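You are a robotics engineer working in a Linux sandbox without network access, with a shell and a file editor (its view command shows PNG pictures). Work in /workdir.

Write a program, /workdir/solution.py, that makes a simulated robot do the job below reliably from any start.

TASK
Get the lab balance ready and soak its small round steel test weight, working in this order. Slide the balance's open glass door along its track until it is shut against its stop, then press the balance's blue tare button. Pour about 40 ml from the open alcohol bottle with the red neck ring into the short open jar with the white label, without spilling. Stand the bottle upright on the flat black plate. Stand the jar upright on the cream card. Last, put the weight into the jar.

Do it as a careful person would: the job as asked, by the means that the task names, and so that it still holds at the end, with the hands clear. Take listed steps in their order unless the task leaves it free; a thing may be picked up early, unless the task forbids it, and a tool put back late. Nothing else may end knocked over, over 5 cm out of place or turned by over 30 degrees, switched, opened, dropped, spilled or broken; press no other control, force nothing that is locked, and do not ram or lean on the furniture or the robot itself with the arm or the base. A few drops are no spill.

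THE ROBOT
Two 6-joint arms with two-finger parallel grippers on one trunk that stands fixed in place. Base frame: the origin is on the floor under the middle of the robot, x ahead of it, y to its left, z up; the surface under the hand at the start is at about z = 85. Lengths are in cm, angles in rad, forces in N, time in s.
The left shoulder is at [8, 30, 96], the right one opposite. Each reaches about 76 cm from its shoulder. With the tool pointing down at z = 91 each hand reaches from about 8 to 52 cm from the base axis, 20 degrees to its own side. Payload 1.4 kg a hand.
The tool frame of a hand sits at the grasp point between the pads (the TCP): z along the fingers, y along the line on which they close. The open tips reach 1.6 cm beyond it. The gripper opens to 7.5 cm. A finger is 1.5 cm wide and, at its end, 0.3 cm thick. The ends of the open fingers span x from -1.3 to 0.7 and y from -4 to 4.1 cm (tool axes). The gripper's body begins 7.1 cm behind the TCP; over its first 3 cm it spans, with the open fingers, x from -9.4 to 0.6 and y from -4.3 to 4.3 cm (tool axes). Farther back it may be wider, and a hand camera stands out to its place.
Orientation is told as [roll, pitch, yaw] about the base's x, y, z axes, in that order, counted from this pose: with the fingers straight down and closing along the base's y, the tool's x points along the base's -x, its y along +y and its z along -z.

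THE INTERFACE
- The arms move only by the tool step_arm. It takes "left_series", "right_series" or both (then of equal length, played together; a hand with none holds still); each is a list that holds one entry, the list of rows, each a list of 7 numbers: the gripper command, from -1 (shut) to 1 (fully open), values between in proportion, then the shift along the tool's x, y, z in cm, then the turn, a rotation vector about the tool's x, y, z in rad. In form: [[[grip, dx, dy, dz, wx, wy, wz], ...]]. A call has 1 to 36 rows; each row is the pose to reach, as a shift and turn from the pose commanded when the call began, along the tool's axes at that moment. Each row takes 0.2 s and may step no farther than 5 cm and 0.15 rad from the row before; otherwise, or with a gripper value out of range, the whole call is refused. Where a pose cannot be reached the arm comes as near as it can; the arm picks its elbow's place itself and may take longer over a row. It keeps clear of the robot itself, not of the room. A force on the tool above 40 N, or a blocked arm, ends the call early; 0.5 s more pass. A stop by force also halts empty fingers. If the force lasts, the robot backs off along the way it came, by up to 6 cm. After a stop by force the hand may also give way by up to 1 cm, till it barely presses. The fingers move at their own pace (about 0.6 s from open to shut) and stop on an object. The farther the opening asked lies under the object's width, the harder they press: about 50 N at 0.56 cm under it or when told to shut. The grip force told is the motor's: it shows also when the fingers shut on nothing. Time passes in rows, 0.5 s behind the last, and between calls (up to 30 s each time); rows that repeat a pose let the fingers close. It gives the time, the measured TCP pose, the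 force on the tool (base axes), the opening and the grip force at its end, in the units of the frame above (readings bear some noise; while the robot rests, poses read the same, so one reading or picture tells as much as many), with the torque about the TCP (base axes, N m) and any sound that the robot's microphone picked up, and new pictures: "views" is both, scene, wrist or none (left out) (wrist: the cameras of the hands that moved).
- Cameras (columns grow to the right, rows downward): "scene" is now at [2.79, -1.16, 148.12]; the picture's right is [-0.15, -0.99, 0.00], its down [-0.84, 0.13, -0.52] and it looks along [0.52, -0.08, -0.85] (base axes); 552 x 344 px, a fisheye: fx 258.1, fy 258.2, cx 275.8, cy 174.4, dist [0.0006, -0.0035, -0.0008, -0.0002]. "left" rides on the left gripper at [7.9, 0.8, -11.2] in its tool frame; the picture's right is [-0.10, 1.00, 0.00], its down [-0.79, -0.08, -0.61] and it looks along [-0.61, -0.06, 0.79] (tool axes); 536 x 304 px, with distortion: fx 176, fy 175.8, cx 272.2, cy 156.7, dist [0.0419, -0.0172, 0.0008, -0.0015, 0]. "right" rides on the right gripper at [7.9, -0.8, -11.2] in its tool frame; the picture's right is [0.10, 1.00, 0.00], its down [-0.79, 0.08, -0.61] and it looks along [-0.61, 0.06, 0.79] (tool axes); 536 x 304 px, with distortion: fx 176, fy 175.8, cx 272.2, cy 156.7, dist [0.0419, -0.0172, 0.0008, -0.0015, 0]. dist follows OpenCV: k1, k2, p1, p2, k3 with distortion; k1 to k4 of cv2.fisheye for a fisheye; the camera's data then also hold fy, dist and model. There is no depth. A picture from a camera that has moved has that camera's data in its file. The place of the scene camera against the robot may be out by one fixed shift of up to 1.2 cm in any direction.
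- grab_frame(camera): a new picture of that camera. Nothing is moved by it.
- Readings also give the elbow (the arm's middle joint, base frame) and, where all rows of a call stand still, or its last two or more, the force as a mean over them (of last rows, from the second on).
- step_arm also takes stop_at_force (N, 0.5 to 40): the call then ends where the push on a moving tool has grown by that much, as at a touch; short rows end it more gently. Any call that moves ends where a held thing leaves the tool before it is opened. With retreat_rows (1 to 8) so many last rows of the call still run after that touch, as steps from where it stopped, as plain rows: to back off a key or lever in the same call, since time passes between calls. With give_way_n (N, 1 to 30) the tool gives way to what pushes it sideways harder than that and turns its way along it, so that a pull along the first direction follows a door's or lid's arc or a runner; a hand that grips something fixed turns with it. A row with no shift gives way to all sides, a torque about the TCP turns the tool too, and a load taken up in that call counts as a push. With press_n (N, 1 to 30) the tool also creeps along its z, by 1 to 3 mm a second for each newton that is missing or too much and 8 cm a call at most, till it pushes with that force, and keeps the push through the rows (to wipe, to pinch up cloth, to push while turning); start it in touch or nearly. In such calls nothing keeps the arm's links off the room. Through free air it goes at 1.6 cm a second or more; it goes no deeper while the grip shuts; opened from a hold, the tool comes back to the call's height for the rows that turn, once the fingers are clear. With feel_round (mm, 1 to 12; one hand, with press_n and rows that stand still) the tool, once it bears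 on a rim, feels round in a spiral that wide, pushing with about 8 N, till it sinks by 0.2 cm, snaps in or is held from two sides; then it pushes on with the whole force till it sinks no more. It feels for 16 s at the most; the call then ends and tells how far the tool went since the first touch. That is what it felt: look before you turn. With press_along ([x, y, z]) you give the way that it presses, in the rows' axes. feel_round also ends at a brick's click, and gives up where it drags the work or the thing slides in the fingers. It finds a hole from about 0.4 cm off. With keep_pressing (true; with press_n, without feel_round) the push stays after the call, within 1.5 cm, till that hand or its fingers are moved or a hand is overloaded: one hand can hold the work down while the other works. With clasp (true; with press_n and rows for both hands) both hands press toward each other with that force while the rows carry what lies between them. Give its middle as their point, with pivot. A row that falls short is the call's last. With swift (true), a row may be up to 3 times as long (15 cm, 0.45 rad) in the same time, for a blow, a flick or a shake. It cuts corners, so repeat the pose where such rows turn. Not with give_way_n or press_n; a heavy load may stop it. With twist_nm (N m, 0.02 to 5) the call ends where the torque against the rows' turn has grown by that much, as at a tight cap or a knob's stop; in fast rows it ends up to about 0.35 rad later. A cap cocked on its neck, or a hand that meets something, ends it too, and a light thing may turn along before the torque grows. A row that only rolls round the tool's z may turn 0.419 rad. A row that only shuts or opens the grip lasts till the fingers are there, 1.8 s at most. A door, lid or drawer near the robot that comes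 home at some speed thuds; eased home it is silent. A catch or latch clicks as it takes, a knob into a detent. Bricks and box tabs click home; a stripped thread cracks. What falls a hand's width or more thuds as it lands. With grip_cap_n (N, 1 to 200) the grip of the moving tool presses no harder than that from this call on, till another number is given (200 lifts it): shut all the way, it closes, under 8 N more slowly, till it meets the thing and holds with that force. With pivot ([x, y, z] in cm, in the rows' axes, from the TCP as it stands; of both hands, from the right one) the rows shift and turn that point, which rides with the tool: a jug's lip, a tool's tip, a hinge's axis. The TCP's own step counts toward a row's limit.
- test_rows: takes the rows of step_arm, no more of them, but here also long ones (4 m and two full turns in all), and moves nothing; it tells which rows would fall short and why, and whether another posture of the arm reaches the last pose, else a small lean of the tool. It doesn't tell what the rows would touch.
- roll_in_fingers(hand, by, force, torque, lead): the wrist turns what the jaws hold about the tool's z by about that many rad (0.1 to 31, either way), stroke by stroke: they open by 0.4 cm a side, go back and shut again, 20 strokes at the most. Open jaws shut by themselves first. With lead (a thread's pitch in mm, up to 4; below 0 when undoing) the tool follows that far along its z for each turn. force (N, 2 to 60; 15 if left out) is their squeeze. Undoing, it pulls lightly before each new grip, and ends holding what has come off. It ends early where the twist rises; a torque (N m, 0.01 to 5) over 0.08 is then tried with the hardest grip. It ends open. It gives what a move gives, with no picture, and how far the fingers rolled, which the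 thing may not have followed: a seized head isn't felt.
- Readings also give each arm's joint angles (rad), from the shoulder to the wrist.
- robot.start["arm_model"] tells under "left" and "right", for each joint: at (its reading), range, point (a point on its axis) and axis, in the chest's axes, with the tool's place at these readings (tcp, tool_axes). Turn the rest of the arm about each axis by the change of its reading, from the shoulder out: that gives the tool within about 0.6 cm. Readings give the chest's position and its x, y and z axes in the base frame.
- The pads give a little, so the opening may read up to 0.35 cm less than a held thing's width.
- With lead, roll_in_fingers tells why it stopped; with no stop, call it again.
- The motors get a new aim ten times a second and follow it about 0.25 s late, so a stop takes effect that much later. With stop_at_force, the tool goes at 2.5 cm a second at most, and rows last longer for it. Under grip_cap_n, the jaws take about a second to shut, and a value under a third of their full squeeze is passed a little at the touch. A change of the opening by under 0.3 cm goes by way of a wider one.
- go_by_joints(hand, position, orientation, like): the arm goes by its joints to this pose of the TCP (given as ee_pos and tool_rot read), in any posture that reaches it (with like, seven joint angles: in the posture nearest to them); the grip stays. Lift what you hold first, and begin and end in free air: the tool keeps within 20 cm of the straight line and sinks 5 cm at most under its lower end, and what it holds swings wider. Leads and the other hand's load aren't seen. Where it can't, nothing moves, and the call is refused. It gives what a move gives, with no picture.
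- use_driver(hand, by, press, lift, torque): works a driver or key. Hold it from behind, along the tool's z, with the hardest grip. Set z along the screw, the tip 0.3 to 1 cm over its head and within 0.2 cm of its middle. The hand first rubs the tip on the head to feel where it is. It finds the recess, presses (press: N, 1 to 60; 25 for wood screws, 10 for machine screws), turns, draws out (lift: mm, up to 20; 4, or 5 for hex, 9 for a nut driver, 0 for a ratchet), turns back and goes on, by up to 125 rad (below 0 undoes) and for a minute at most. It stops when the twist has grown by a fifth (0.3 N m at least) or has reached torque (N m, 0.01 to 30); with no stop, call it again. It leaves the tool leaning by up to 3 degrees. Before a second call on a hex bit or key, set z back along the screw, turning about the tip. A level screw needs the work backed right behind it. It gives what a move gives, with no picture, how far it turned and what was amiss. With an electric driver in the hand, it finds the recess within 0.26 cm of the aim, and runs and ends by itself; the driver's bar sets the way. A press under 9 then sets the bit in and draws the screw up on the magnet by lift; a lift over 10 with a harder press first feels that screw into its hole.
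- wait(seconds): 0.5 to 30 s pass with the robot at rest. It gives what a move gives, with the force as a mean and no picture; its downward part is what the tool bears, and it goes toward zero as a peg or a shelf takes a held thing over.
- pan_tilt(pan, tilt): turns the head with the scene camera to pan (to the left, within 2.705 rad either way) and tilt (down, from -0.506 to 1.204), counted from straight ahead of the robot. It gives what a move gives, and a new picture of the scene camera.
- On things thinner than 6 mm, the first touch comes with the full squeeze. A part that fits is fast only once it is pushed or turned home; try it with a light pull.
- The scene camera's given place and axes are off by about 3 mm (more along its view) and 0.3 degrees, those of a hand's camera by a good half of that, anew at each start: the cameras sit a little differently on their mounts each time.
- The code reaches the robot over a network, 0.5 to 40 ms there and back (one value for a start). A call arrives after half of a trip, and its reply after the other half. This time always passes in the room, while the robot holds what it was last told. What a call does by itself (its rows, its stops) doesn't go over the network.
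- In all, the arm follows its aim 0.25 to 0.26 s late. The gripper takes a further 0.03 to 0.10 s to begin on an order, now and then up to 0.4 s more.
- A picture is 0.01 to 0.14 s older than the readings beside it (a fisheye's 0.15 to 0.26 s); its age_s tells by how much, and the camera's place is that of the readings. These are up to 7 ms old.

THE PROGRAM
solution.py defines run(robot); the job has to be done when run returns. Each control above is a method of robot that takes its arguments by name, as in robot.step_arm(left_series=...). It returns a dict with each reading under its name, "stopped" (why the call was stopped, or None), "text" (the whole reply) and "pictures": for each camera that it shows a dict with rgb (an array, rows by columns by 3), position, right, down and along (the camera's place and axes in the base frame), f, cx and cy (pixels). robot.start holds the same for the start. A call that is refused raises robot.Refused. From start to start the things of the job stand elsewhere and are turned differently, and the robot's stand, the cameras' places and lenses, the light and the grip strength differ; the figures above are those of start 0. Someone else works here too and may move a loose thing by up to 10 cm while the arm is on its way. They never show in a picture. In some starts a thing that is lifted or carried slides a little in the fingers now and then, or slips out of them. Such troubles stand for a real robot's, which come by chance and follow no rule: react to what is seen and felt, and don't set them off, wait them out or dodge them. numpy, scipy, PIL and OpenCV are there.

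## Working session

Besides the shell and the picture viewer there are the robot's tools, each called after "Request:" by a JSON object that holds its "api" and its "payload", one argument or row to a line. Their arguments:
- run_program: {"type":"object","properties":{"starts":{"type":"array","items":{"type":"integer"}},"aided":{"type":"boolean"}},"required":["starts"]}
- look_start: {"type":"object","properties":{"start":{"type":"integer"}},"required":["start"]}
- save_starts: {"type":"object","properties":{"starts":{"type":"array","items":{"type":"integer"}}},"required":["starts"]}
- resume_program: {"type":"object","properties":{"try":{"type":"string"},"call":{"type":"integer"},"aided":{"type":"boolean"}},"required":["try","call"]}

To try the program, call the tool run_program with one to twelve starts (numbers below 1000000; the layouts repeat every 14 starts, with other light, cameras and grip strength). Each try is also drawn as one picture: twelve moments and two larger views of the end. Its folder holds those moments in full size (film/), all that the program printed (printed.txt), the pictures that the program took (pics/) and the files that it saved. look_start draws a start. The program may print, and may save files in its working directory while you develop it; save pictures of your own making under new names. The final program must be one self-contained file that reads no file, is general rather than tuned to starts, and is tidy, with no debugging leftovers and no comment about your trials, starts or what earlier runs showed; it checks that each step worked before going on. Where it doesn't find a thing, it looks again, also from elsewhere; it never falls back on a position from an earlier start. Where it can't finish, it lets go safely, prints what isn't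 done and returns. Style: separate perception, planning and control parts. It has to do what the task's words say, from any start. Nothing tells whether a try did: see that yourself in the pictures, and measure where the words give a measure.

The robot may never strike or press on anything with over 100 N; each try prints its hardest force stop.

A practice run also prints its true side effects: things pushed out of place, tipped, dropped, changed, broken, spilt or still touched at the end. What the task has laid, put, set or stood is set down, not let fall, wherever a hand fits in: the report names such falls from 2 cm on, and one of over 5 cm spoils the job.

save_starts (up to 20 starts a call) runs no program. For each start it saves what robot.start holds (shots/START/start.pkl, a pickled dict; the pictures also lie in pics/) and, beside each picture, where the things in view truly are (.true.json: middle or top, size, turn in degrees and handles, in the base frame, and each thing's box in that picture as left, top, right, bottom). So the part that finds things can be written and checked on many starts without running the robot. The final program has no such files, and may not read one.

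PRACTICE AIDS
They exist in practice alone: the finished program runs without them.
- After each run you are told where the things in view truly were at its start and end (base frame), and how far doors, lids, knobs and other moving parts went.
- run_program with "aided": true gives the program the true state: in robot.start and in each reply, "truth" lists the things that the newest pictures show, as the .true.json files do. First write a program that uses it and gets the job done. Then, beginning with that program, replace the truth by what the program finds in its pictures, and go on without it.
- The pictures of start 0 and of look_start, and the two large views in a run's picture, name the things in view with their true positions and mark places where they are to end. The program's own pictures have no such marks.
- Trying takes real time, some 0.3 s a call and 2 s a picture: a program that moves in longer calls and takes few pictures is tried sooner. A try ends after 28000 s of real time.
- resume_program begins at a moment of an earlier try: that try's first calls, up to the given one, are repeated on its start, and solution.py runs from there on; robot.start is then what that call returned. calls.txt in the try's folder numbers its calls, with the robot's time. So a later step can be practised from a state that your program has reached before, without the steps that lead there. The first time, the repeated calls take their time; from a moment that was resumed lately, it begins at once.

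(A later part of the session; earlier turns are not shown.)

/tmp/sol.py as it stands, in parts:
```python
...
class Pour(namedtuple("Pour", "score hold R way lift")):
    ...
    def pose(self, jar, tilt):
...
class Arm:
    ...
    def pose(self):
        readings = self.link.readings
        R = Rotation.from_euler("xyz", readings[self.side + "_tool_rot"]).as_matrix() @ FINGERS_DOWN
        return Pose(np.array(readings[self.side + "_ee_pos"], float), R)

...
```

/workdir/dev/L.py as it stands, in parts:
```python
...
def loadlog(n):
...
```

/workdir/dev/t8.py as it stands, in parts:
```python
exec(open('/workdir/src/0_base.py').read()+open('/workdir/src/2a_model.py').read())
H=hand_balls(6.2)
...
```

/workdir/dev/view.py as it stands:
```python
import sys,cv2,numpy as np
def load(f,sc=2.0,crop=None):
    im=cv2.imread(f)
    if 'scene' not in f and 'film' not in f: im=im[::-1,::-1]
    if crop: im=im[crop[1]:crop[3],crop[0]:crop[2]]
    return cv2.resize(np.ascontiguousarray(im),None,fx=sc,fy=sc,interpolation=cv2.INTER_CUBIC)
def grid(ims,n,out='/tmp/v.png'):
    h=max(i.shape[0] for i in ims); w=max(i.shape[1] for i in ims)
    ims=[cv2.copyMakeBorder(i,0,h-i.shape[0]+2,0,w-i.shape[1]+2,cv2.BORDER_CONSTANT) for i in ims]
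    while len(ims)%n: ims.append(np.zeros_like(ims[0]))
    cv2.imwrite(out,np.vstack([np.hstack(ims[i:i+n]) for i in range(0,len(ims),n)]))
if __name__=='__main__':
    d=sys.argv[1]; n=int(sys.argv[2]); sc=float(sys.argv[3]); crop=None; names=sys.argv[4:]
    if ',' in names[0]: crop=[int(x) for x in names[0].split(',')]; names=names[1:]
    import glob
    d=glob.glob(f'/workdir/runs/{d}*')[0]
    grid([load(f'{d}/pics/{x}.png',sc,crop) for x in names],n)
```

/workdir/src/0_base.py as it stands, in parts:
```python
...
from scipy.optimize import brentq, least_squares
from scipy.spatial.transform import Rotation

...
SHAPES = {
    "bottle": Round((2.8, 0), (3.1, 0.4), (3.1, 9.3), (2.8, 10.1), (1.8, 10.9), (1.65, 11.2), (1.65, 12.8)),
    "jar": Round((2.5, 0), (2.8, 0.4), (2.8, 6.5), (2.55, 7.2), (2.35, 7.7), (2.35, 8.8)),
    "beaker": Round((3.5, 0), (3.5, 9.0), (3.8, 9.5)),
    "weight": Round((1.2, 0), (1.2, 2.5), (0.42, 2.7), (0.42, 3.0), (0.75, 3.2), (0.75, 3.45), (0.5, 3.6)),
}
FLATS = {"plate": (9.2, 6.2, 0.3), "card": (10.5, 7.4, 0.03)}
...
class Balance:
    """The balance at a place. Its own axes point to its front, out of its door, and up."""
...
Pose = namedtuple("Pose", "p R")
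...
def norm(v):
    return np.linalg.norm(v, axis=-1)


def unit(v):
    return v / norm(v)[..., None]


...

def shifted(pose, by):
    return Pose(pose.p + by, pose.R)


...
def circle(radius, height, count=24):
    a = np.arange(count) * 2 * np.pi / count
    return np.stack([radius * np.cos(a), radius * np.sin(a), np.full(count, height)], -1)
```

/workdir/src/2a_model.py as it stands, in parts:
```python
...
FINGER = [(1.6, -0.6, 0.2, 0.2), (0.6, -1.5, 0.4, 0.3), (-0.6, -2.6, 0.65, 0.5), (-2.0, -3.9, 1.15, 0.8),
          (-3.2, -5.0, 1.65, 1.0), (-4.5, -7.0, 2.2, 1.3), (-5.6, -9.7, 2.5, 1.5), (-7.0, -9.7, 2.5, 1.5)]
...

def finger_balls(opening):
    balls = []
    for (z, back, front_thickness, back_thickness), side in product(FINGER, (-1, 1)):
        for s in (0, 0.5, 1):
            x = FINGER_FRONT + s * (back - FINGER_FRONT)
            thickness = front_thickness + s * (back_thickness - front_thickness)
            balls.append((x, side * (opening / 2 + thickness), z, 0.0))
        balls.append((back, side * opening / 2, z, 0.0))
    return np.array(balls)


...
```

```bash
cd /workdir; cat dev/job1.py dev/logwrap.py dev/lib.py dev/L.py dev/v1.py dev/v2.py
```

```text
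NAMES={'bottle':'alcohol bottle','jar':'nozzle tip jar','beaker':'lab beaker','weight':'test weight','plate':'black shim plate','card':'lot card'}

class Job:
    def __init__(self, robot):
        self.link = Link(robot)
        chest = np.array(robot.start["chest position"])
        kinematics = {side: Kinematics(robot.start["arm_model"][side], chest) for side in SIDES}
        self.arms = {side: Arm(self.link, side, kinematics[side]) for side in SIDES}
        self.world = World()
        self.planner = Planner(self.world, kinematics)
        self.T = {}

    def look(self, camera, t):
        tag(t)
        r = self.link.call('grab_frame', camera=camera)
        self.digest(r)

    def digest(self, r):
        for t in r.get('truth', []):
            self.T[t['name']] = t
        held = [a.hold.name for a in self.arms.values() if a.hold]
        for k, n in NAMES.items():
            if n in self.T and k not in held:
                new = np.r_[self.T[n]['centre'][:2], 85. if k in FLATS else self.T[n]['foot_top_z'][0]]
                if k == 'plate': new[2] = 85.3
                if k in self.world.places and norm(new - self.world.places[k]) > 0.3: say('  MOVED', k, self.world.places[k], new, TAG[0])
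                self.world.places[k] = new
        if 'lab balance side door' in self.T:
            d = self.T['lab balance side door']; a = np.array(d['axis'][:2]); ang = np.arctan2(-a[1], -a[0])
            F = compass(ang); S = np.cross(UP, F)
            o = np.array(d['handles'][0]) + F * (7.8 - (10.8 - d['now'])) - S * 11.89
            self.world.balance = Balance(o[0], o[1], ang, d['now'])

    def travel(self, arm, goal, skip=()):
        path = self.planner.route(arm.side, arm.pose, goal, arm.opening, arm.hold, skip)
        ok = arm.follow(path, 8.0 if arm.hold else 18.0, 0.45 if arm.hold else 0.7)
        say('  travel', ok, TAG[0], arm.pose.p - goal.p, rotvec(arm.pose.R @ goal.R.T) / DEG, 'n', len(path.p), 'zmax', path.p[:, 2].max())

    def park(self, arm):
        goal = self.planner.parked(arm.side)
        tag('park')
        if norm(arm.pose.p - goal.p) > 3:
            self.travel(arm, goal)

    def choose(self, side):
        t = TAG[0]
        for s, arm in self.arms.items():
            if s != side: self.park(arm)
        return self.arms[side]

    def clear(self):
        for arm in self.arms.values():
            up = Pose(level(arm.pose.p) + UP * 97.5, arm.pose.R)
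            back = Pose(level(arm.pose.p) + [-10, 0, 101], aim(0, 28 * DEG))
            arm.move(up, back, speed=18.0)
            arm.follow(self.planner.sweep(arm.side, arm.pose, self.planner.parked(arm.side)), 18.0)
        tag('survey0'); self.look('scene', 'survey0')
        for pan, tilt in ((0.45, 0.85), (-0.35, 0.85), (0.05, 0.85)):
            tag('survey'); self.digest(self.link.call('pan_tilt', pan=pan, tilt=tilt))

    def door(self):
        plan = self.planner.door(); b = self.world.balance
        arm = self.choose(plan.side); R = plan.R
        along, out = b.axes[:, 0], b.axes[:, 1]
        say('DOOR', plan.side, plan.score, bearing(R[:, 2]) / DEG, b.yaw / DEG, np.arccos(-R[2, 2]) / DEG)
        grip = Pose(b.knob() - R @ KNOB_IN_HAND, R)
        tag('door'); self.travel(arm, shifted(grip, 6 * out)); arm.set_opening(DOOR_OPENING)
        self.look(arm.side, 'knob6')
        arm.move(shifted(grip, 3 * out), speed=6.0); say(arm.settle(shifted(grip, 3 * out)))
        self.look(arm.side, 'knob3')
        arm.move(grip, speed=4.0); say(arm.settle(grip, tries=2))
        self.look(arm.side, 'knob0')
        end = Pose(b.knob(0) - R @ KNOB_IN_HAND + 0.6 * along, R)
        tag('slide')
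        arm.move(shifted(end, -2.0 * along), speed=5.0)
        self.look(arm.side, 'knobmid'); say('  mid', (arm.pose.p - end.p) @ b.axes, self.world.balance.gap, self.link.readings[arm.side + '_ft_force'])
        for f in (1.0, 3.0):
            arm.move(end, speed=1.0, force=f * along, fresh=True)
            self.look(arm.side, 'knobend'); say('  push', f, (arm.pose.p - end.p) @ b.axes, rotvec(arm.pose.R @ R.T) / DEG, self.world.balance.gap, np.array(self.link.readings[arm.side + '_ft_force']) @ b.axes, self.world.balance.origin - b.origin)
        arm.move(shifted(end, -0.6 * along), speed=2.0, force=np.zeros(3), fresh=True)
        self.look(arm.side, 'knobfree'); say('  free', (arm.pose.p - end.p) @ b.axes, self.world.balance.gap)
        arm.move(shifted(end, 6 * out - 0.6 * along), speed=6.0)
        self.look(arm.side, 'knobaway'); self.look('scene', 'doorshut'); say('  gap', self.world.balance.gap)

    def tare(self):
        plan = self.planner.button(); b = self.world.balance
        arm = self.choose(plan.side); R = plan.R
        say('TARE', plan.side, plan.score, bearing(R[:, 2]) / DEG, np.arccos(-R[2, 2]) / DEG, np.arcsin(R[2, 1]) / DEG)
        n = b.axes @ Balance.PANEL_NORMAL
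        touch = Pose(b.place(Balance.BUTTON) - R @ FINGERTIP, R)
        tag('tare'); arm.set_opening(3.0); self.travel(arm, shifted(touch, 4 * n))
        self.look(arm.side, 'button4')
        arm.move(shifted(touch, 1.8 * n), speed=5.0); arm.settle(shifted(touch, 1.8 * n))
        self.look(arm.side, 'button2'); arm.set_opening(0.0)
        self.look(arm.side, 'button2shut')
        for f in (0.5, 3.0):
            arm.move(shifted(touch, -0.2 * n), speed=2.0, force=-f * n, fresh=True)
            self.look(arm.side, 'press'); d = arm.pose.p - touch.p
            say('  press', f, 'depth', d @ n, 'off', (d - n * (d @ n)) @ b.axes, np.array(self.link.readings[arm.side + '_ft_force']) @ n, self.T.get('lab balance tare button'))
        arm.move(shifted(touch, 0.3 * n), speed=2.0, force=np.zeros(3), fresh=True)
        arm.move(shifted(touch, 4 * n), speed=6.0)
        self.look(arm.side, 'pressed')

    def pick(self, name, uses):
        for attempt in range(3):
            self.look('scene', 'before ' + name)
            foot = self.world.places[name].copy()
            g = self.planner.take(name, uses); arm = self.choose(g.side)
            say('PICK', name, g.side, g.score, bearing(g.pose.R[:, 2]) / DEG, np.arccos(-g.pose.R[2, 2]) / DEG)
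            tag('to ' + name); arm.set_opening(g.opening); self.travel(arm, g.near); arm.settle(g.near, 0.3, 1)
            self.look(arm.side, name + ' near'); self.look('scene', name + ' near')
            if norm(self.world.places[name] - foot) > 0.3: continue
            mid = Pose((g.near.p + g.pose.p) / 2, g.pose.R)
            arm.move(mid, speed=6.0); arm.settle(mid, 0.2, 1)
            self.look(arm.side, name + ' mid')
            if norm(self.world.places[name] - foot) > 0.3:
                arm.move(g.near, speed=6.0); continue
            arm.move(g.pose, speed=5.0); say('  left', arm.settle(g.pose))
            self.look(arm.side, name + ' at')
            before = arm.pose
            arm.set_opening(0.0)
            self.look(arm.side, name + ' shut')
            say('  opening', arm.opening, 'hand moved', arm.pose.p - before.p, rotvec(arm.pose.R @ before.R.T) / DEG, self.T[NAMES[name]]['tilt'])
            if arm.opening < 0.5:
                arm.set_opening(g.opening); arm.move(g.near, speed=6.0); continue
            hold = Hold.of(name, foot, arm.pose)
            arm.hold = hold._replace(foot=hold.foot * [1, 0, 1]); del self.world.places[name]
            up = shifted(arm.pose, 2 * UP)
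            arm.move(up, speed=4.0, force=UP * LOADS[name]); say('  lifted', arm.pose.p - up.p, rotvec(arm.pose.R @ up.R.T) / DEG)
            arm.settle(up, 0.3, 2)
            self.look(arm.side, name + ' held'); self.compare(arm)
            return arm
        raise Failed('pick')

    def compare(self, arm):
        t = self.T[NAMES[arm.hold.name]]; h = arm.hold
        c = arm.pose.p + arm.pose.R @ (h.foot + h.axis * SHAPES[h.name].height / 2)
        say('   true-read', np.array(t['centre']) - c, 'tilt', t['tilt'], np.arccos((arm.pose.R @ h.axis)[2]) / DEG, 'open', arm.opening, 't', self.link.readings['time'])

    def put(self, arm, on):
        name = arm.hold.name
        for attempt in range(3):
            self.look('scene', 'before ' + on)
            foot = self.world.places[on].copy()
            plan = self.planner.placing(arm.side, arm.hold, foot)
            tag('to ' + on); self.travel(arm, plan.above); arm.settle(plan.above, 0.25, 2)
            self.look(arm.side, 'above ' + on); self.look('scene', 'above ' + on); self.compare(arm)
            if norm(self.world.places[on] - foot) < 0.3: break
        arm.move(shifted(plan.pose, 0.5 * UP), speed=3.0)
        arm.move(shifted(plan.pose, -0.4 * UP), speed=2.0, force=np.zeros(3))
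        self.look(arm.side, 'down ' + on); self.compare(arm); say('  down', arm.pose.p - plan.pose.p, self.T[NAMES[name]]['foot_top_z'])
        before = arm.pose
        arm.set_opening(OPEN); arm.hold = None; self.world.places[name] = foot
        self.look(arm.side, 'released ' + on); say('  hand moved', arm.pose.p - before.p, rotvec(arm.pose.R @ before.R.T) / DEG)
        arm.move(plan.away, speed=5.0, fresh=True)
        self.look(arm.side, 'left ' + on)

    def pour(self, arm):
        for attempt in range(3):
            self.look('scene', 'before pour')
            jar = self.world.places['jar'].copy()
            plan = self.planner.pour(arm.side, arm.hold, jar)
            say('POUR', plan.score, bearing(plan.R[:, 2]) / DEG, bearing(plan.way) / DEG, plan.lift)
            tag('to pour'); self.travel(arm, plan.pose(jar, 0.0)); arm.settle(plan.pose(jar, 0.0), 0.3, 2)
            self.look(arm.side, 'tilt0'); self.look('scene', 'tilt0'); self.compare(arm)
            if norm(self.world.places['jar'] - jar) < 0.3: break
        now = 0
        for t in (20, 35, 50, 60, 72, 78, 84):
            tag('tilt%d' % t)
            path = plan.pose(jar, np.linspace(now, t, 12) * DEG); path.p[0], path.R[0] = arm.pose
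            arm.follow(path, 5.0, 0.35); goal = at(path, -1)
            e = arm.pose.p - goal.p
            if t <= 72: arm.settle(goal, 0.2, 2)
            self.look(arm.side, 'tilt%d' % t); say('  tilt', t, e, arm.pose.p - goal.p, rotvec(arm.pose.R @ goal.R.T) / DEG); self.compare(arm); now = t
        for k in range(2):
            self.link.call('wait', seconds=2.5); self.look(arm.side, 'hold%d' % k)
        self.look('scene', 'hold')
        for t in (65, 35, 0):
            tag('back%d' % t)
            path = plan.pose(jar + UP * (0.0 if t == 0 else 0.4), np.linspace(now, t, 12) * DEG); path.p[0], path.R[0] = arm.pose
            arm.follow(path, 6.0, 0.5, force=UP * 1.2); goal = at(path, -1); now = t
            self.look(arm.side, 'back%d' % t); say('  back', t, arm.pose.p - goal.p); self.compare(arm)

    def soak(self, arm):
        for attempt in range(3):
            self.look('scene', 'before dip')
            jar = self.world.places['jar'].copy()
            plan = self.planner.dipping(arm.side, arm.hold, jar)
            tag('to dip'); self.travel(arm, plan.above); arm.settle(plan.above, 0.15, 3)
            self.look(arm.side, 'above jar'); self.look('scene', 'above jar'); self.compare(arm)
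            if norm(self.world.places['jar'] - jar) < 0.3: break
        for d in (1.2, 3.5, 5.5):
            goal = shifted(plan.above, -d * UP)
            arm.move(goal, speed=3.0); arm.settle(goal, 0.15, 1)
            self.look(arm.side, 'dip%.0f' % d); say('  dip', d, arm.pose.p - goal.p, self.T['test weight']['foot_top_z']); self.compare(arm)
        arm.relax()
        before = arm.pose
        arm.move(shifted(before, 0.8 * UP), speed=3.0); arm.set_opening(arm.opening + 0.6); arm.hold = None
        self.look(arm.side, 'dropped'); say('  hand moved', arm.pose.p - before.p)
        arm.move(shifted(before, 5 * UP), speed=4.0)
        self.look(arm.side, 'out')
        self.world.places.pop('weight', None)

    def run(self):
        P, W = self.planner, self.world
        self.clear()
        self.door()
        self.tare()
        arm = self.pick('bottle', [lambda s, h: P.placing(s, h, W.places['plate']), lambda s, h: P.pour(s, h, W.places['jar'])])
        self.pour(arm)
        self.put(arm, 'plate')
        arm = self.pick('jar', [lambda s, h: P.placing(s, h, W.places['card'])])
        self.put(arm, 'card')
        arm = self.pick('weight', [lambda s, h: P.dipping(s, h, W.places['jar'])])
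        self.soak(arm)
        for arm in self.arms.values(): self.park(arm)
        self.look('scene', 'end')


def run(robot):
    Job(robot).run()


# ---- dev logging
import pickle as _pickle, traceback as _tb, time as _time
LOG = []
TAG = ['']
def tag(t):
    TAG[0] = t
def say(*a):
    print(*[np.round(x, 2) if isinstance(x, (np.ndarray, float)) else x for x in a])
_call = Link.call
def _logged(self, tool, **arguments):
    reply = _call(self, tool, **arguments)
    LOG.append((TAG[0], _pack(reply), {'tool': tool, 'args': arguments}))
    extra = [l for l in reply.get('text', '').split('\n') if l and not l.startswith(('left', 'right', 'time', 'chest', 'head pan', 'truth', 'taken'))]
    if extra or reply.get('stopped'): print('   [%d %s]' % (len(LOG), TAG[0]), reply.get('stopped'), [e[:200] for e in extra])
    return reply
def _pack(reply):
    r = dict(reply)
    r['pictures'] = {k: dict(p, rgb=None, png=cv2.imencode('.png', p['rgb'])[1]) for k, p in (reply.get('pictures') or {}).items()}
    return r
Link.call = _logged
_run = run
def run(robot):
    LOG.clear(); LOG.append(('start', _pack(robot.start), None)); t = _time.process_time()
    try:
        _run(robot)
    except Exception:
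        print(_tb.format_exc())
    finally:
        print('calls', len(LOG) - 1, 'cpu %.1f' % (_time.process_time() - t))
        _pickle.dump(LOG, open('log.pkl', 'wb'))
import sys,time,json,pickle,glob,os
_here=os.path.dirname(__file__)
_src=''
for f in sorted(os.listdir('/workdir/src')):
    if f.endswith('.py'): _src+=open('/workdir/src/'+f).read()
open('/tmp/sol.py','w').write(_src)
sys.path.insert(0,'/tmp')
from sol import *
from L import loadlog,pics,img
from view import grid
NAMES={'bottle':'alcohol bottle','jar':'nozzle tip jar','beaker':'lab beaker','weight':'test weight','plate':'black shim plate','card':'lot card'}
def readings(r): return r['_readings'] or r
def pose_of(r,side):
    r=readings(r); return Pose(np.array(r[side+'_ee_pos'],float),Rotation.from_euler('xyz',r[side+'_tool_rot']).as_matrix()@FINGERS_DOWN)
np.set_printoptions(precision=2,suppress=True,linewidth=200)
import sys,glob,pickle,cv2,numpy as np
from view import grid
def loadlog(n):
    d=glob.glob(f'/workdir/runs/{n}*')[0]
    L=pickle.load(open(d+'/log.pkl','rb'))
    last=None
    for i,(t,r,a) in enumerate(L):
        if 'left_ee_pos' in r: last=r
        r['_readings']=last if last is not r else None
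        for p in (r.get('pictures') or {}).values():
            if p.get('rgb') is None: p['rgb']=cv2.imdecode(p['png'],1)
    return L
def pics(L,tags=None,cams=None):
    for i,(t,r,a) in enumerate(L):
        for k,p in (r.get('pictures') or {}).items():
            if (tags is None or t in tags) and (cams is None or k in cams): yield i,t,k,p,r
def img(p,k,sc=1.0,crop=None,label=None):
    im=p['rgb'][...,::-1]
    if k!='scene': im=im[::-1,::-1]
    if crop: im=im[crop[1]:crop[3],crop[0]:crop[2]]
    im=cv2.resize(np.ascontiguousarray(im),None,fx=sc,fy=sc,interpolation=cv2.INTER_CUBIC)
    if label: cv2.putText(im,label,(4,14),0,.5,(0,255,255),1,cv2.LINE_AA)
    return im
if __name__=='__main__':
    runs=sys.argv[1].split(','); n=int(sys.argv[2]); sc=float(sys.argv[3]); rest=sys.argv[4:]; crop=None; cams=('left','right')
    if rest[0][0].isdigit(): crop=[int(x) for x in rest[0].split(',')]; rest=rest[1:]
    if rest[0]=='scene': cams=('scene',); rest=rest[1:]
    ims=[]
    for run in runs:
        L=loadlog(run); ims+=[img(p,k,sc,crop,f'{run} {i} {t}') for i,t,k,p,r in pics(L,rest,cams)]
    grid(ims,n)
from lib import *
LSD=cv2.createLineSegmentDetector(cv2.LSD_REFINE_STD,1.0,0.6,1.0)
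def hand_mask(view,tool,opening,hold=None):
    m=np.zeros(view.rgb.shape[:2],np.uint8)
    fb=finger_balls(opening)[:,:3]
    parts=[]
    for sg in (-1,1):
        f=fb[np.sign(fb[:,1])==sg] if opening>0.01 else fb
        parts.append(f)
    parts.append(np.array([(x,y,z) for x in (-9.9,0.9) for y in (-5.2,5.2) for z in (-6.0,-10)]))
    if hold is not None: parts.append(hold.balls()[:,:3])
    for P in parts:
        uv=view.project(tool.p+P@tool.R.T)
        cv2.fillConvexPoly(m,cv2.convexHull(np.clip(uv,-2000,2000).astype(np.int32)),1)
    return cv2.dilate(m,np.ones((7,7),np.uint8))
def segments(view,mask=None,least=12):
    g=cv2.cvtColor(view.rgb,cv2.COLOR_RGB2GRAY)
    g=cv2.GaussianBlur(g,(0,0),0.7)
    s=LSD.detect(g)[0].reshape(-1,2,2)
    L=norm(s[:,0]-s[:,1]); keep=L>least
    if mask is not None:
        for t in (0.1,0.5,0.9):
            p=np.clip((s[:,0]*t+s[:,1]*(1-t)).round().astype(int),0,view.size-1); keep&=mask[p[:,1],p[:,0]]==0
    return s[keep],L[keep]
def orient(view,segs,L,yaws,span=8):
    r=view.sights(segs)@view.pose.R.T
    n=unit(np.cross(r[:,0],r[:,1])); m=unit(r[:,0]+r[:,1])
    D=np.array([UP]+[compass(y+k*np.pi/2) for y in yaws for k in (0,1)])
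    sig=np.hypot(0.25*DEG,0.35/L)
    def resid(W):
        d=np.einsum('wji,dj->wdi',rot(W),D)
        a=d@n.T/np.sqrt(np.maximum(1-(d@m.T)**2,0.02))
        return a
    g=np.arange(-span,span+.1,1.0)*DEG
    W=np.array(list(product(g,g,g)))
    a=np.abs(resid(W)).min(1)
    sc=(np.exp(-0.5*a**2/(sig**2+(0.8*DEG)**2))*np.minimum(L,80)).sum(1)*np.exp(-0.5*(norm(W)/(14*DEG))**2)
    w=W[sc.argmax()]
    for wide in (1.0,0.5,0.2,0,0):
        A=resid(w[None])[0]; k=np.abs(A).argmin(0); i=np.arange(len(L)); a=A[k,i]
        J=np.stack([(resid((w+1e-4*e)[None])[0][k,i]-a)/1e-4 for e in np.eye(3)],-1)
        s2=sig**2+(wide*DEG)**2
        wt=1/s2/(1+a**2/s2/2)**3
        H=J.T@(J*wt[:,None])+np.eye(3)/(5*DEG)**2
        w=w-np.linalg.solve(H,J.T@(wt*a)+w/(5*DEG)**2)
    inl=np.abs(a)<2*sig
    return w,np.sqrt(np.diag(np.linalg.inv(H))),k,inl
def balance_yaw(L):
    for t,r,a in L:
        for th in r.get('truth',[]):
            if th['name']=='lab balance side door':
                return np.radians(round(np.degrees(np.arctan2(-th['axis'][1],-th['axis'][0]))/15)*15)
if __name__=='__main__':
    L=loadlog(sys.argv[1]); yb=balance_yaw(L); ims=[]
    for i,t,k,p,r in pics(L,None,SIDES):
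        if i==0: continue
        v=View(p); tool=pose_of(r,k); op=readings(r)[k+'_opening']
        hold=Hold.of('bottle',np.array([0,0,-7.]),Pose(np.zeros(3),aim(0,68*DEG))) if 5.7<op<6.3 else None
        m=hand_mask(v,tool,op,hold); s,l=segments(v,m)
        t0=time.time(); w,sd,kk,inl=orient(v,s,l,[yb,yb-30*DEG])
        print(i,t,k,'w tool',tool.R.T@w/DEG,'world',w/DEG,'sd',sd/DEG,inl.sum(),len(l),'%.2f'%(time.time()-t0))
        if t in sys.argv[2:]:
            im=v.rgb[...,::-1].copy(); im[m>0]//=2
            for q,c,ok in zip(s,kk,inl): cv2.line(im,tuple(q[0].astype(int)),tuple(q[1].astype(int)),[(0,255,0),(255,0,255),(255,255,0),(0,255,255),(0,128,255)][c] if ok else (0,0,255),1)
            ims.append(im[::-1,::-1].copy())
    if ims: grid(ims,3)
from lib import *
def truth_balance(L):
    for t,r,a in L:
        for th in r.get('truth',[]):
            if th['name']=='lab balance':
                yaw=np.radians(th['yaw']+270); return Balance(th['centre'][0],th['centre'][1],wrap(yaw))
def draw(view,curves,sc,crop=None,col=(0,255,0),dots=False):
    im=cv2.resize(view.rgb[...,::-1].copy(),None,fx=sc,fy=sc,interpolation=cv2.INTER_CUBIC)
    for P in curves:
        uv=(((view.project(P)+.5)*sc-.5)*16).clip(-1e5,1e5).astype(np.int32)
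        if dots:
            for q in uv: cv2.circle(im,tuple(int(x) for x in q),14,col,-1,cv2.LINE_AA,4)
        else: cv2.polylines(im,[uv],False,col,1,cv2.LINE_AA,4)
    if not view.fisheye: im=im[::-1,::-1]
    if crop: im=im[int(crop[1]*sc):int(crop[3]*sc),int(crop[0]*sc):int(crop[2]*sc)]
    return np.ascontiguousarray(im)
def poly(*pts):
    pts=np.array(pts,float); return np.concatenate([np.linspace(a,b,max(2,int(norm(b-a)/1.0))) for a,b in zip(pts,pts[1:])])
if __name__=='__main__':
    C=[]
    for s in (-10.5,10.5):
        C.append(poly((-16.5,s,.8),(16.5,s,.8),(16.5,s,3.0),(5.5,s,7.5),(5.5,s,8),(-11.5,s,8),(-11.5,s,31),(-16.5,s,31),(-16.5,s,.8)))
        C.append(poly((5.2,s*.95,8),(5.2,s*.95,31)))
    for f,z in ((16.5,.8),(16.5,3),(5.5,8),(-11.5,31),(-16.5,31)): C.append(poly((f,-10.5,z),(f,10.5,z)))
    C.append(circle(4.5,10.1)+[-2.64,0,0])
    ims=[]
    for run in ('009_start9','009_start13','009_start7'):
        L=loadlog(run); b=truth_balance(L); print(b.origin,b.yaw/DEG)
        for i,t,k,p,r in list(pics(L,['survey']))[1:2]:
            v=View(p); c=v.project(b.origin+UP*14).astype(int)
            ims.append(draw(v,[b.place(x) for x in C],5,(c[0]-65,max(0,c[1]-70),c[0]+55,c[1]+70),dots=True))
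    grid(ims,3)
```

```bash
cd /workdir/dev; python3 L.py 009_start3 2 1.6 scene survey0 survey; python3 -c "
from lib import *
L=loadlog('009_start3')
for t,r,a in L[:12]:
    print(t, a and a['tool'], list(r.get('pictures',{})))
for t,r,a in L:
    if t=='survey0':
        for x in r.get('truth',[]): print(x)
print({k:v for k,v in L[0][1]['pictures']['left'].items() if k not in('rgb','png')})
print(L[0][1].keys())
"
```

```text
start None ['scene', 'right', 'left']
 step_arm []
 step_arm []
 step_arm []
 step_arm []
survey0 grab_frame ['scene']
survey pan_tilt ['scene']
survey pan_tilt ['scene']
survey pan_tilt ['scene']
door step_arm []
door step_arm []
knob6 grab_frame ['left']
{'name': 'lab balance side door', 'centre': [70.1, 0.9, 104.2], 'handles': [[65.9, 4.8, 104.7]], 'moves': 'slides', 'axis': [0.5, -0.87, 0.0], 'now': 10.8, 'shut_open': [0.0, 10.8]}
{'name': 'alcohol bottle', 'centre': [48.9, -6.6, 91.4], 'size': [6.2, 6.2, 12.8], 'yaw': 63.0, 'tilt': 0, 'foot_top_z': [85.0, 97.8]}
{'name': 'nozzle tip jar', 'centre': [45.5, 17.4, 89.4], 'size': [5.6, 5.6, 8.8], 'yaw': -99.0, 'tilt': 0, 'foot_top_z': [85.0, 93.8]}
{'name': 'black shim plate', 'centre': [45.4, -20.8, 85.1], 'size': [9.2, 6.2, 0.3], 'yaw': -138.0, 'tilt': 0, 'foot_top_z': [85.0, 85.3]}
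{'name': 'lot card', 'centre': [45.1, 5.7, 85.0], 'size': [10.5, 7.4, 0.0], 'yaw': 50.0, 'tilt': 0, 'foot_top_z': [85.0, 85.0]}
{'name': 'test weight', 'centre': [43.7, 37.2, 86.8], 'size': [2.4, 2.4, 3.6], 'yaw': -104.0, 'tilt': 0, 'foot_top_z': [85.0, 88.6]}
{'name': 'nozzle tip', 'centre': [50.0, -46.0, 86.5], 'size': [0.9, 0.9, 3.1], 'yaw': -90.0, 'tilt': 0, 'foot_top_z': [85.0, 88.1]}
{'name': 'nozzle tip', 'centre': [50.0, -43.0, 86.5], 'size': [0.9, 0.9, 3.1], 'yaw': -90.0, 'tilt': 0, 'foot_top_z': [85.0, 88.1]}
{'name': 'pre-inked stamp', 'centre': [50.0, 70.0, 88.7], 'size': [6.0, 2.9, 7.5], 'yaw': -90.0, 'tilt': 0, 'foot_top_z': [85.0, 92.5]}
{'position': array([31.98, 30.87, 99.71]), 'right': array([0.11, 0.99, 0.01]), 'down': array([ 0.78, -0.09,  0.62]), 'along': array([ 0.61, -0.06, -0.79]), 'f': 176.0, 'cx': 272.2, 'cy': 156.7, 'fy': 175.8, 'dist': array([ 0.04, -0.02,  0.  , -0.  ,  0.  ]), 'model': 'radial', 'age_s': 0.099}
dict_keys(['stopped', 'text', 'time', 'left_ee_pos', 'left_tool_rot', 'left_ft_force', 'left_moment', 'left_opening', 'left_grip_force', 'left_joint angles', 'left_elbow', 'right_ee_pos', 'right_tool_rot', 'right_ft_force', 'right_moment', 'right_opening', 'right_grip_force', 'right_joint angles', 'right_elbow', 'chest position', 'chest axes', 'head pan, tilt', 'truth', 'pictures', 'arm_model', '_readings'])
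```

View /tmp/v.png

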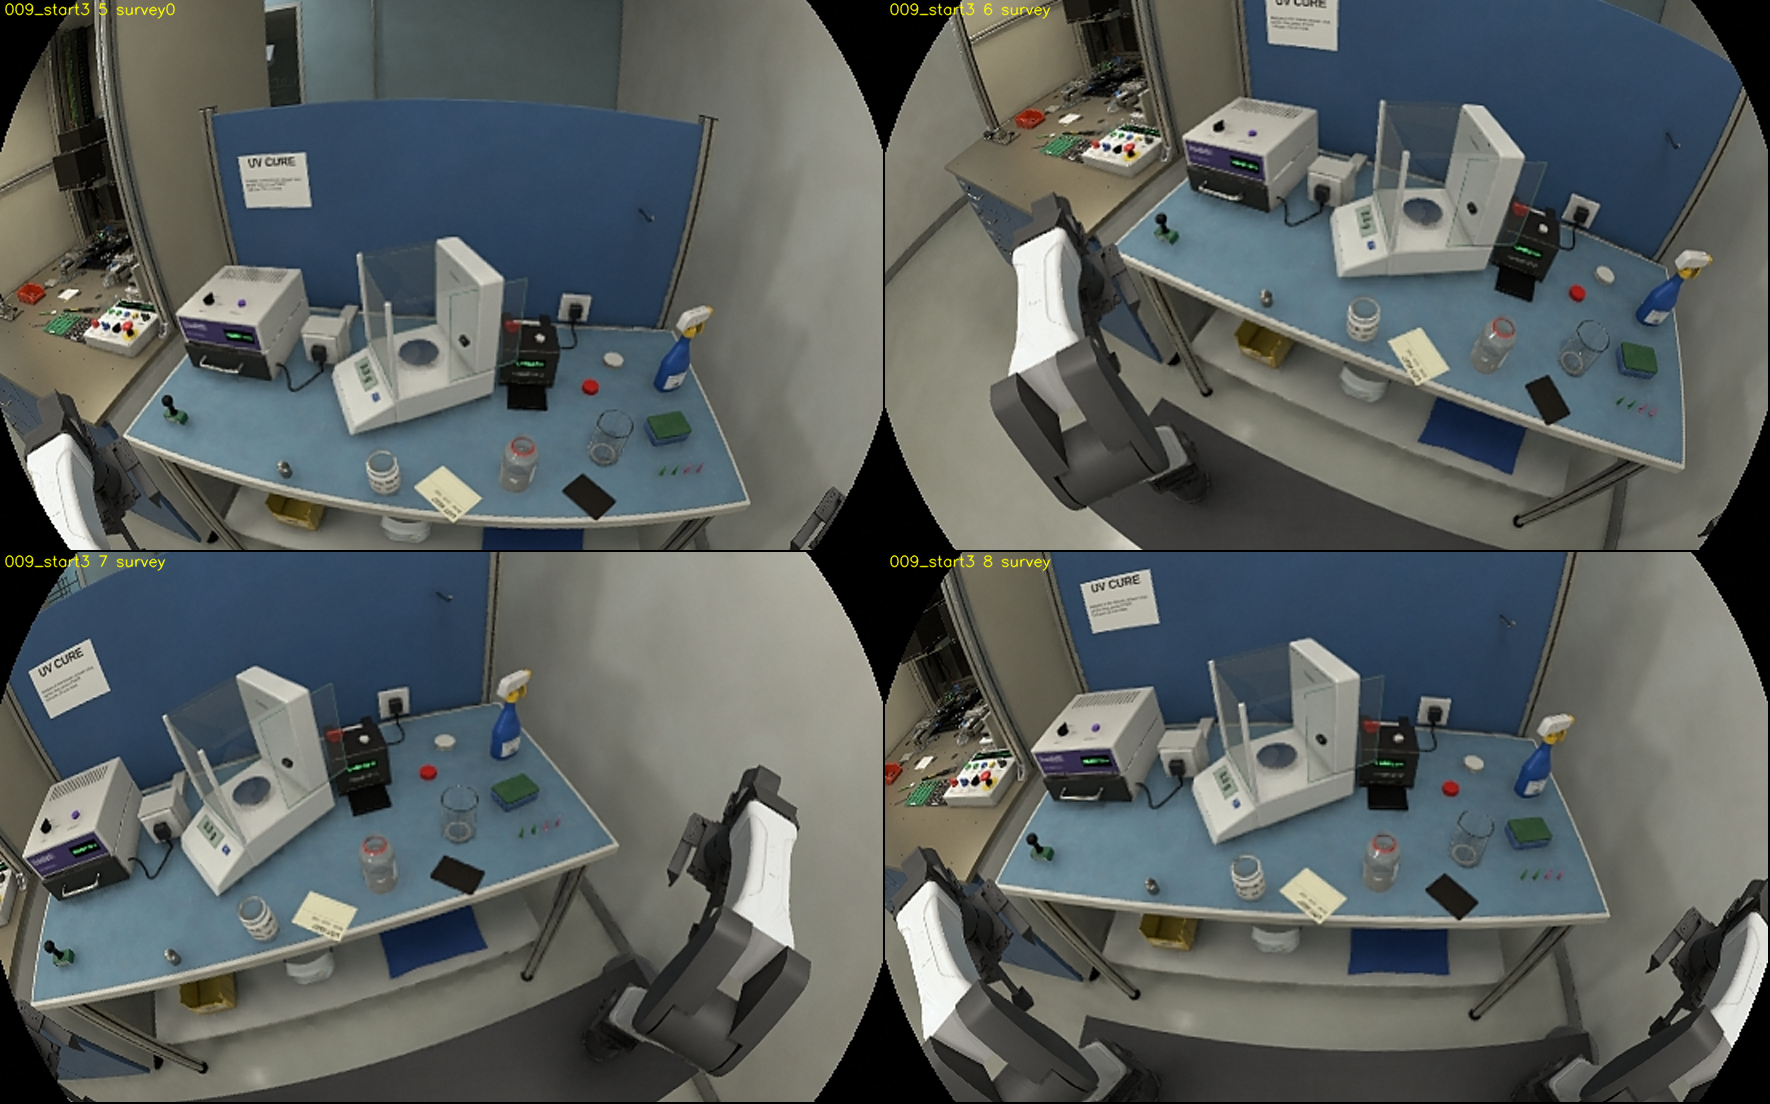

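```bash
cd /workdir/dev; python3 L.py 009_start3 4 0.9 knob6 knob0 button4 button2 "bottle near" "bottle at" "bottle held" tilt0 tilt35 tilt60 tilt84 "above plate" "jar near" "jar at" "above card" "weight near" "weight at" "weight held" "above jar" dip4
```

```text
(no output)
```

View /tmp/v.png

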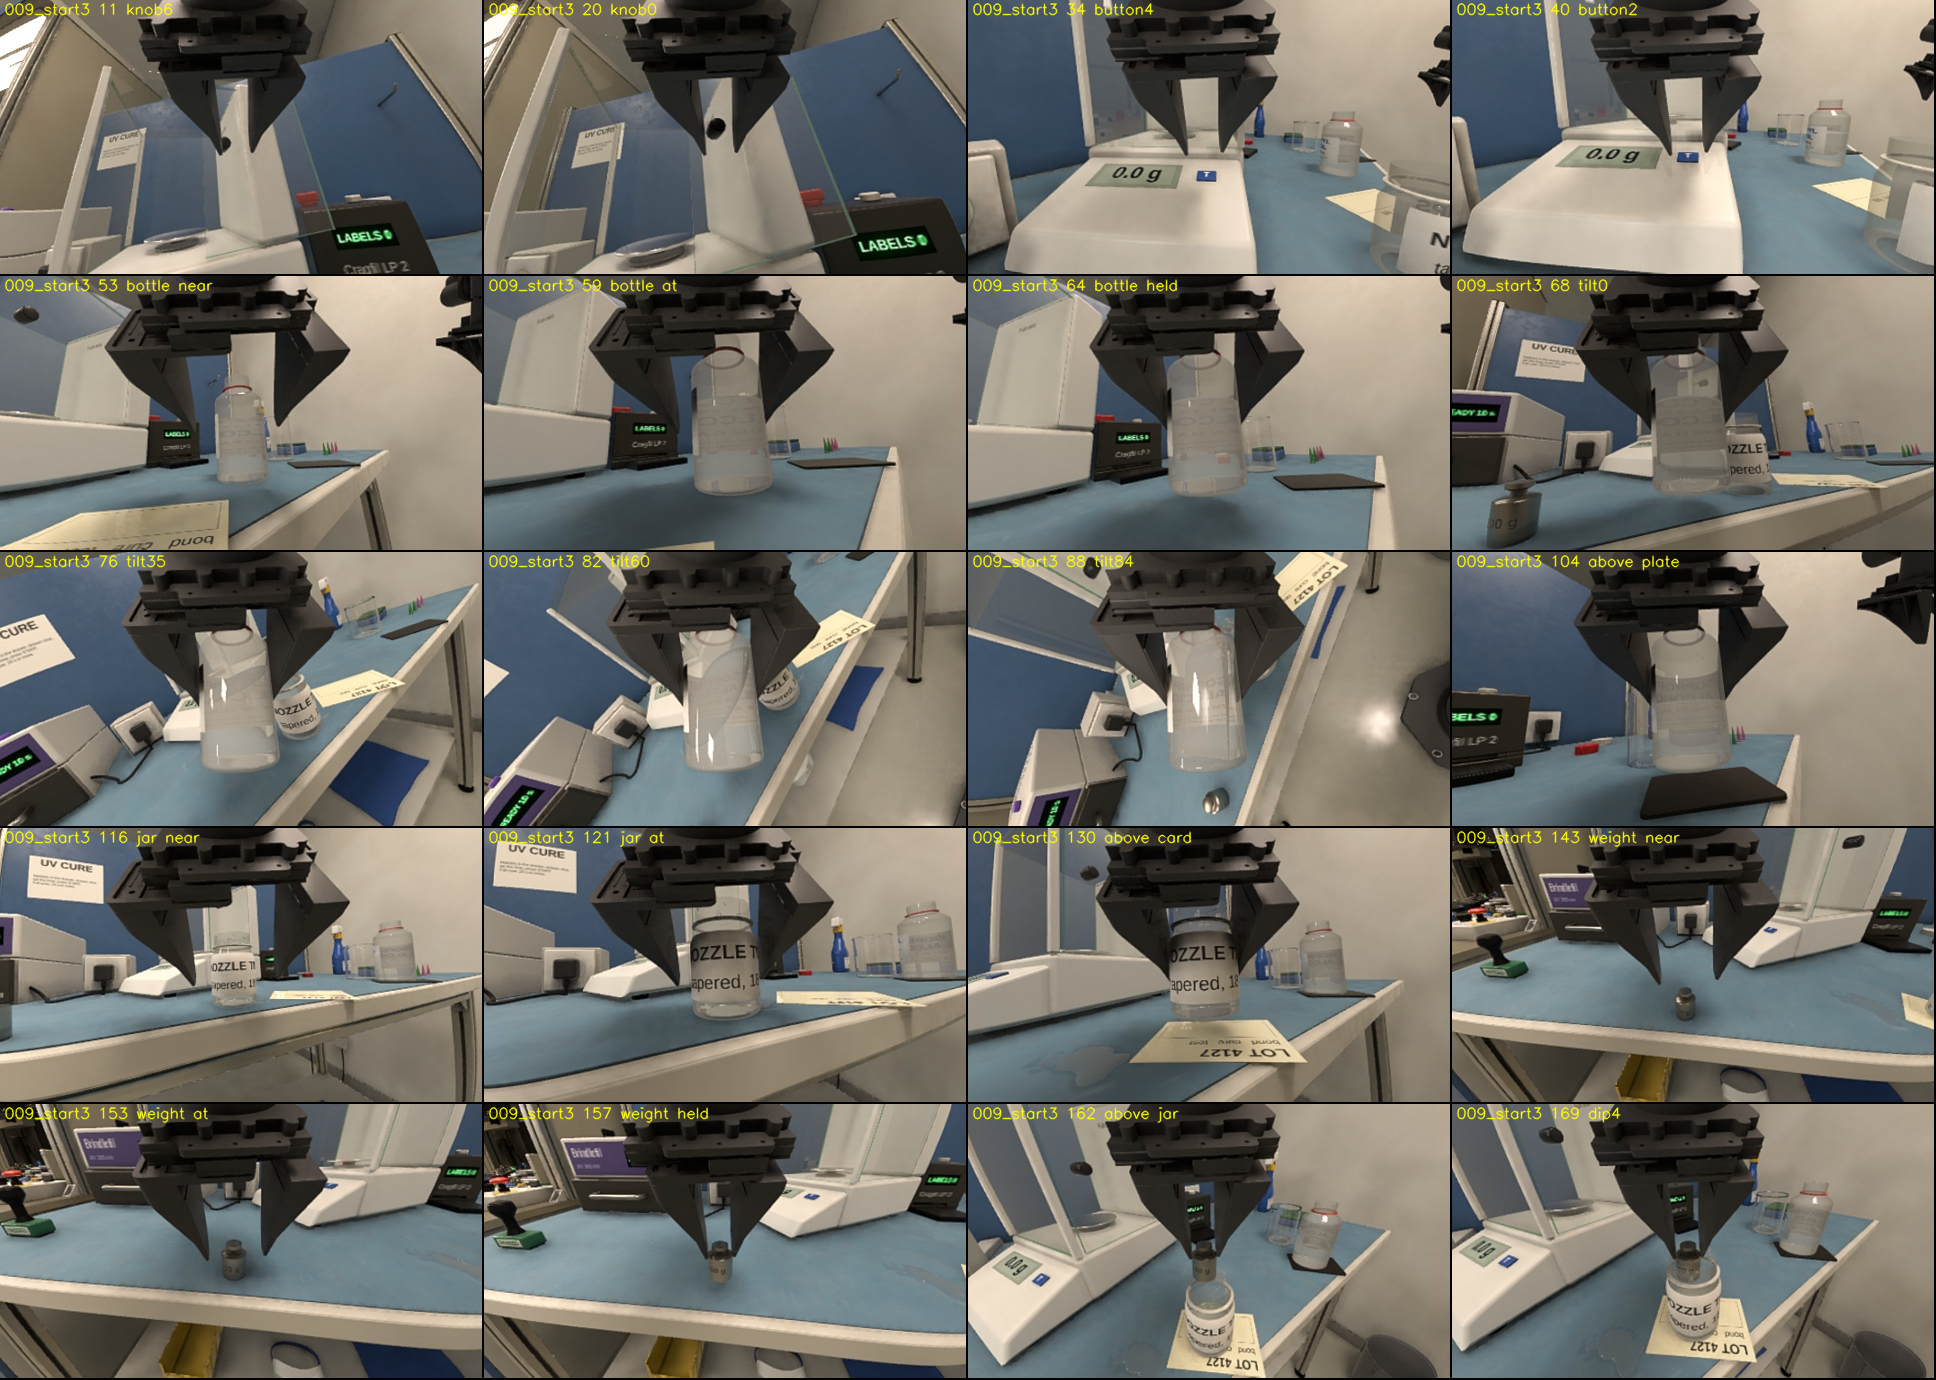

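```bash
cd /workdir; sed -i 's/^from scipy.spatial.transform import Rotation/from scipy.spatial import ConvexHull\nfrom scipy.spatial.transform import Rotation/' src/0_base.py
python3 - <<'E'
import re
s=open('/workdir/src/0_base.py').read()
s=s.replace('''def shifted(pose, by):''','''def carried(pose, local):
    """Points that are given in a pose's own axes, in the base frame."""
    return pose.p + local @ pose.R.T


def within(pose, points):
    """Points of the base frame in a pose's own axes."""
    return (points - pose.p) @ pose.R


def joined(outer, inner):
    return Pose(carried(outer, inner.p), outer.R @ inner.R)


def relative(outer, pose):
    return Pose(within(outer, pose.p), outer.R.T @ pose.R)


def shifted(pose, by):''')
open('/workdir/src/0_base.py','w').write(s.rstrip('\n')+'\n\n\n')
E
cat > src/1b_bodies.py <<'E'


class Convex:
    """The convex hull of some points."""

    def __init__(self, points):
        points = np.array(points, float)
        hull = ConvexHull(points)
        self.planes = hull.equations
        faces, corners = np.nonzero(hull.neighbors > np.arange(len(hull.neighbors))[:, None])
        self.faces = np.stack([faces, hull.neighbors[faces, corners]], -1)
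        self.edges = points[np.stack([hull.simplices[faces, (corners + k) % 3] for k in (1, 2)], -1)]

    def outline(self, eye):
        facing = self.planes @ np.r_[eye, 1] > 0
        return self.edges[facing[self.faces].sum(1) == 1]

    def covers(self, eye, points, grow=0.0, reach=1.0):
        """Whether the sights from the eye to these points, reach times as long, pass through it."""
        slopes = (points - eye) @ self.planes[:, :3].T + 1e-12
        crossings = (grow - self.planes @ np.r_[eye, 1]) / slopes
        return np.where(slopes < 0, crossings, 0).max(1) < np.where(slopes > 0, crossings, reach).min(1)


class Body:
    """How a thing looks: convex parts, further lines on it, and how far (cm) these may be off."""

    def __init__(self, parts, lines=(), error=0.04):
        self.parts, self.error = [Convex(part) for part in parts], error
        self.lines = [np.stack([line, np.roll(line, 1, 0)], 1) for line in lines]
        self.middle = np.vstack(parts).mean(0)

    def outline(self, eye, count):
        """Evenly spread points on the edges that the eye sees, and the edges' directions."""
        groups = [part.outline(eye) for part in self.parts] + self.lines
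        edges, owner = np.vstack(groups), np.repeat(np.arange(len(groups)), [len(group) for group in groups])
        ends = np.r_[0, np.cumsum(norm(unit(edges[:, 1] - eye) - unit(edges[:, 0] - eye)))]
        index = np.interp((np.arange(count) + 0.5) / count * ends[-1], ends, np.arange(len(ends)))
        whole = index.astype(int)
        spans = edges[whole, 1] - edges[whole, 0]
        points, shown = edges[whole, 0] + (index - whole)[:, None] * spans, np.ones(count, bool)
        for k, part in enumerate(self.parts):
            others = (owner[whole] != k) & (owner[whole] < len(self.parts))
            shown &= ~(others & part.covers(eye, points, reach=9.0))
        return points[shown], unit(spans[shown])

    def covers(self, eye, points, grow=0.0):
        return np.any([part.covers(eye, points, grow) for part in self.parts], 0)


def box(low, high):
    return np.array(list(product(*zip(low, high))), float)


def turned(*profile):
    return np.vstack([circle(radius, height, 32) for radius, height in profile])


def flat_body(name):
    length, width, thickness = FLATS[name]
    return Body([box((-length / 2, -width / 2, 0), (length / 2, width / 2, thickness))])


def on_panel(points):
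    """Points given from the tare button (down the panel, toward the door's side, out of the panel)."""
    normal = Balance.PANEL_NORMAL
    return Balance.BUTTON + points @ np.array([(normal[2], 0, -normal[0]), (0, 1, 0), normal])


def hand_body(opening):
    fingers = [finger_balls(opening, (side,))[:, :3] for side in (-1, 1)]
    return Body(fingers + [box((-9.9, -5.0, -22), (0.9, 5.0, -6.0))])


BODIES = {
    "bottle": Body([turned(*SHAPES["bottle"].profile[:5]), turned((1.65, 10.9), (1.65, 12.8))],
                   [circle(1.95, 10.95, 32)]),
    "jar": Body([turned(*SHAPES["jar"].profile[:4]), turned((2.35, 7.2), (2.35, 8.8))], [circle(2.35, 8.8, 32)]),
    "beaker": Body([turned(*SHAPES["beaker"].profile)], [circle(3.7, 9.5, 32)], error=0.2),
    "weight": Body([turned((1.2, 0), (1.2, 2.45)), turned((0.42, 2.45), (0.42, 3.1)),
                    turned((0.75, 3.1), (0.75, 3.45), (0.5, 3.6))]),
    "plate": flat_body("plate"),
    "card": flat_body("card"),
    "balance": Body([np.vstack([box((-16.5, -10.5, 0.8), (16.5, 10.5, 3.0)), box((-16.5, -10.5, 7), (5.5, 10.5, 8))]),
                     box((-16.5, -10.5, 8), (-11.5, 10.5, 31))]
                    + [turned((0.45, 8), (0.45, 31)) + (5.9, side, 0) for side in (-10, 10)], error=0.3),
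    "button": Body([on_panel(box((-0.75, -1.15, -0.2), (0.75, 1.15, 0.1)))]),
    "knob": Body([turned((0.5, -1.4), (0.75, -0.6), (0.75, 0.2), (0.4, 0.55))[:, (0, 2, 1)] + Balance.KNOB_SHUT]),
}
E
python3 - <<'E'
s=open('/workdir/src/2a_model.py').read()
s=s.replace('''def finger_balls(opening):
    balls = []
    for (z, back, front_thickness, back_thickness), side in product(FINGER, (-1, 1)):''','''def finger_balls(opening, sides=(-1, 1)):
    balls = []
    for (z, back, front_thickness, back_thickness), side in product(FINGER, sides):''')
open('/workdir/src/2a_model.py','w').write(s)
E
cd dev; python3 L.py 009_start3,009_start5 5 2.4 190,20,350,260 knob0 "bottle mid" "jar at" "weight at" "above jar"
```

```text
(no output)
```

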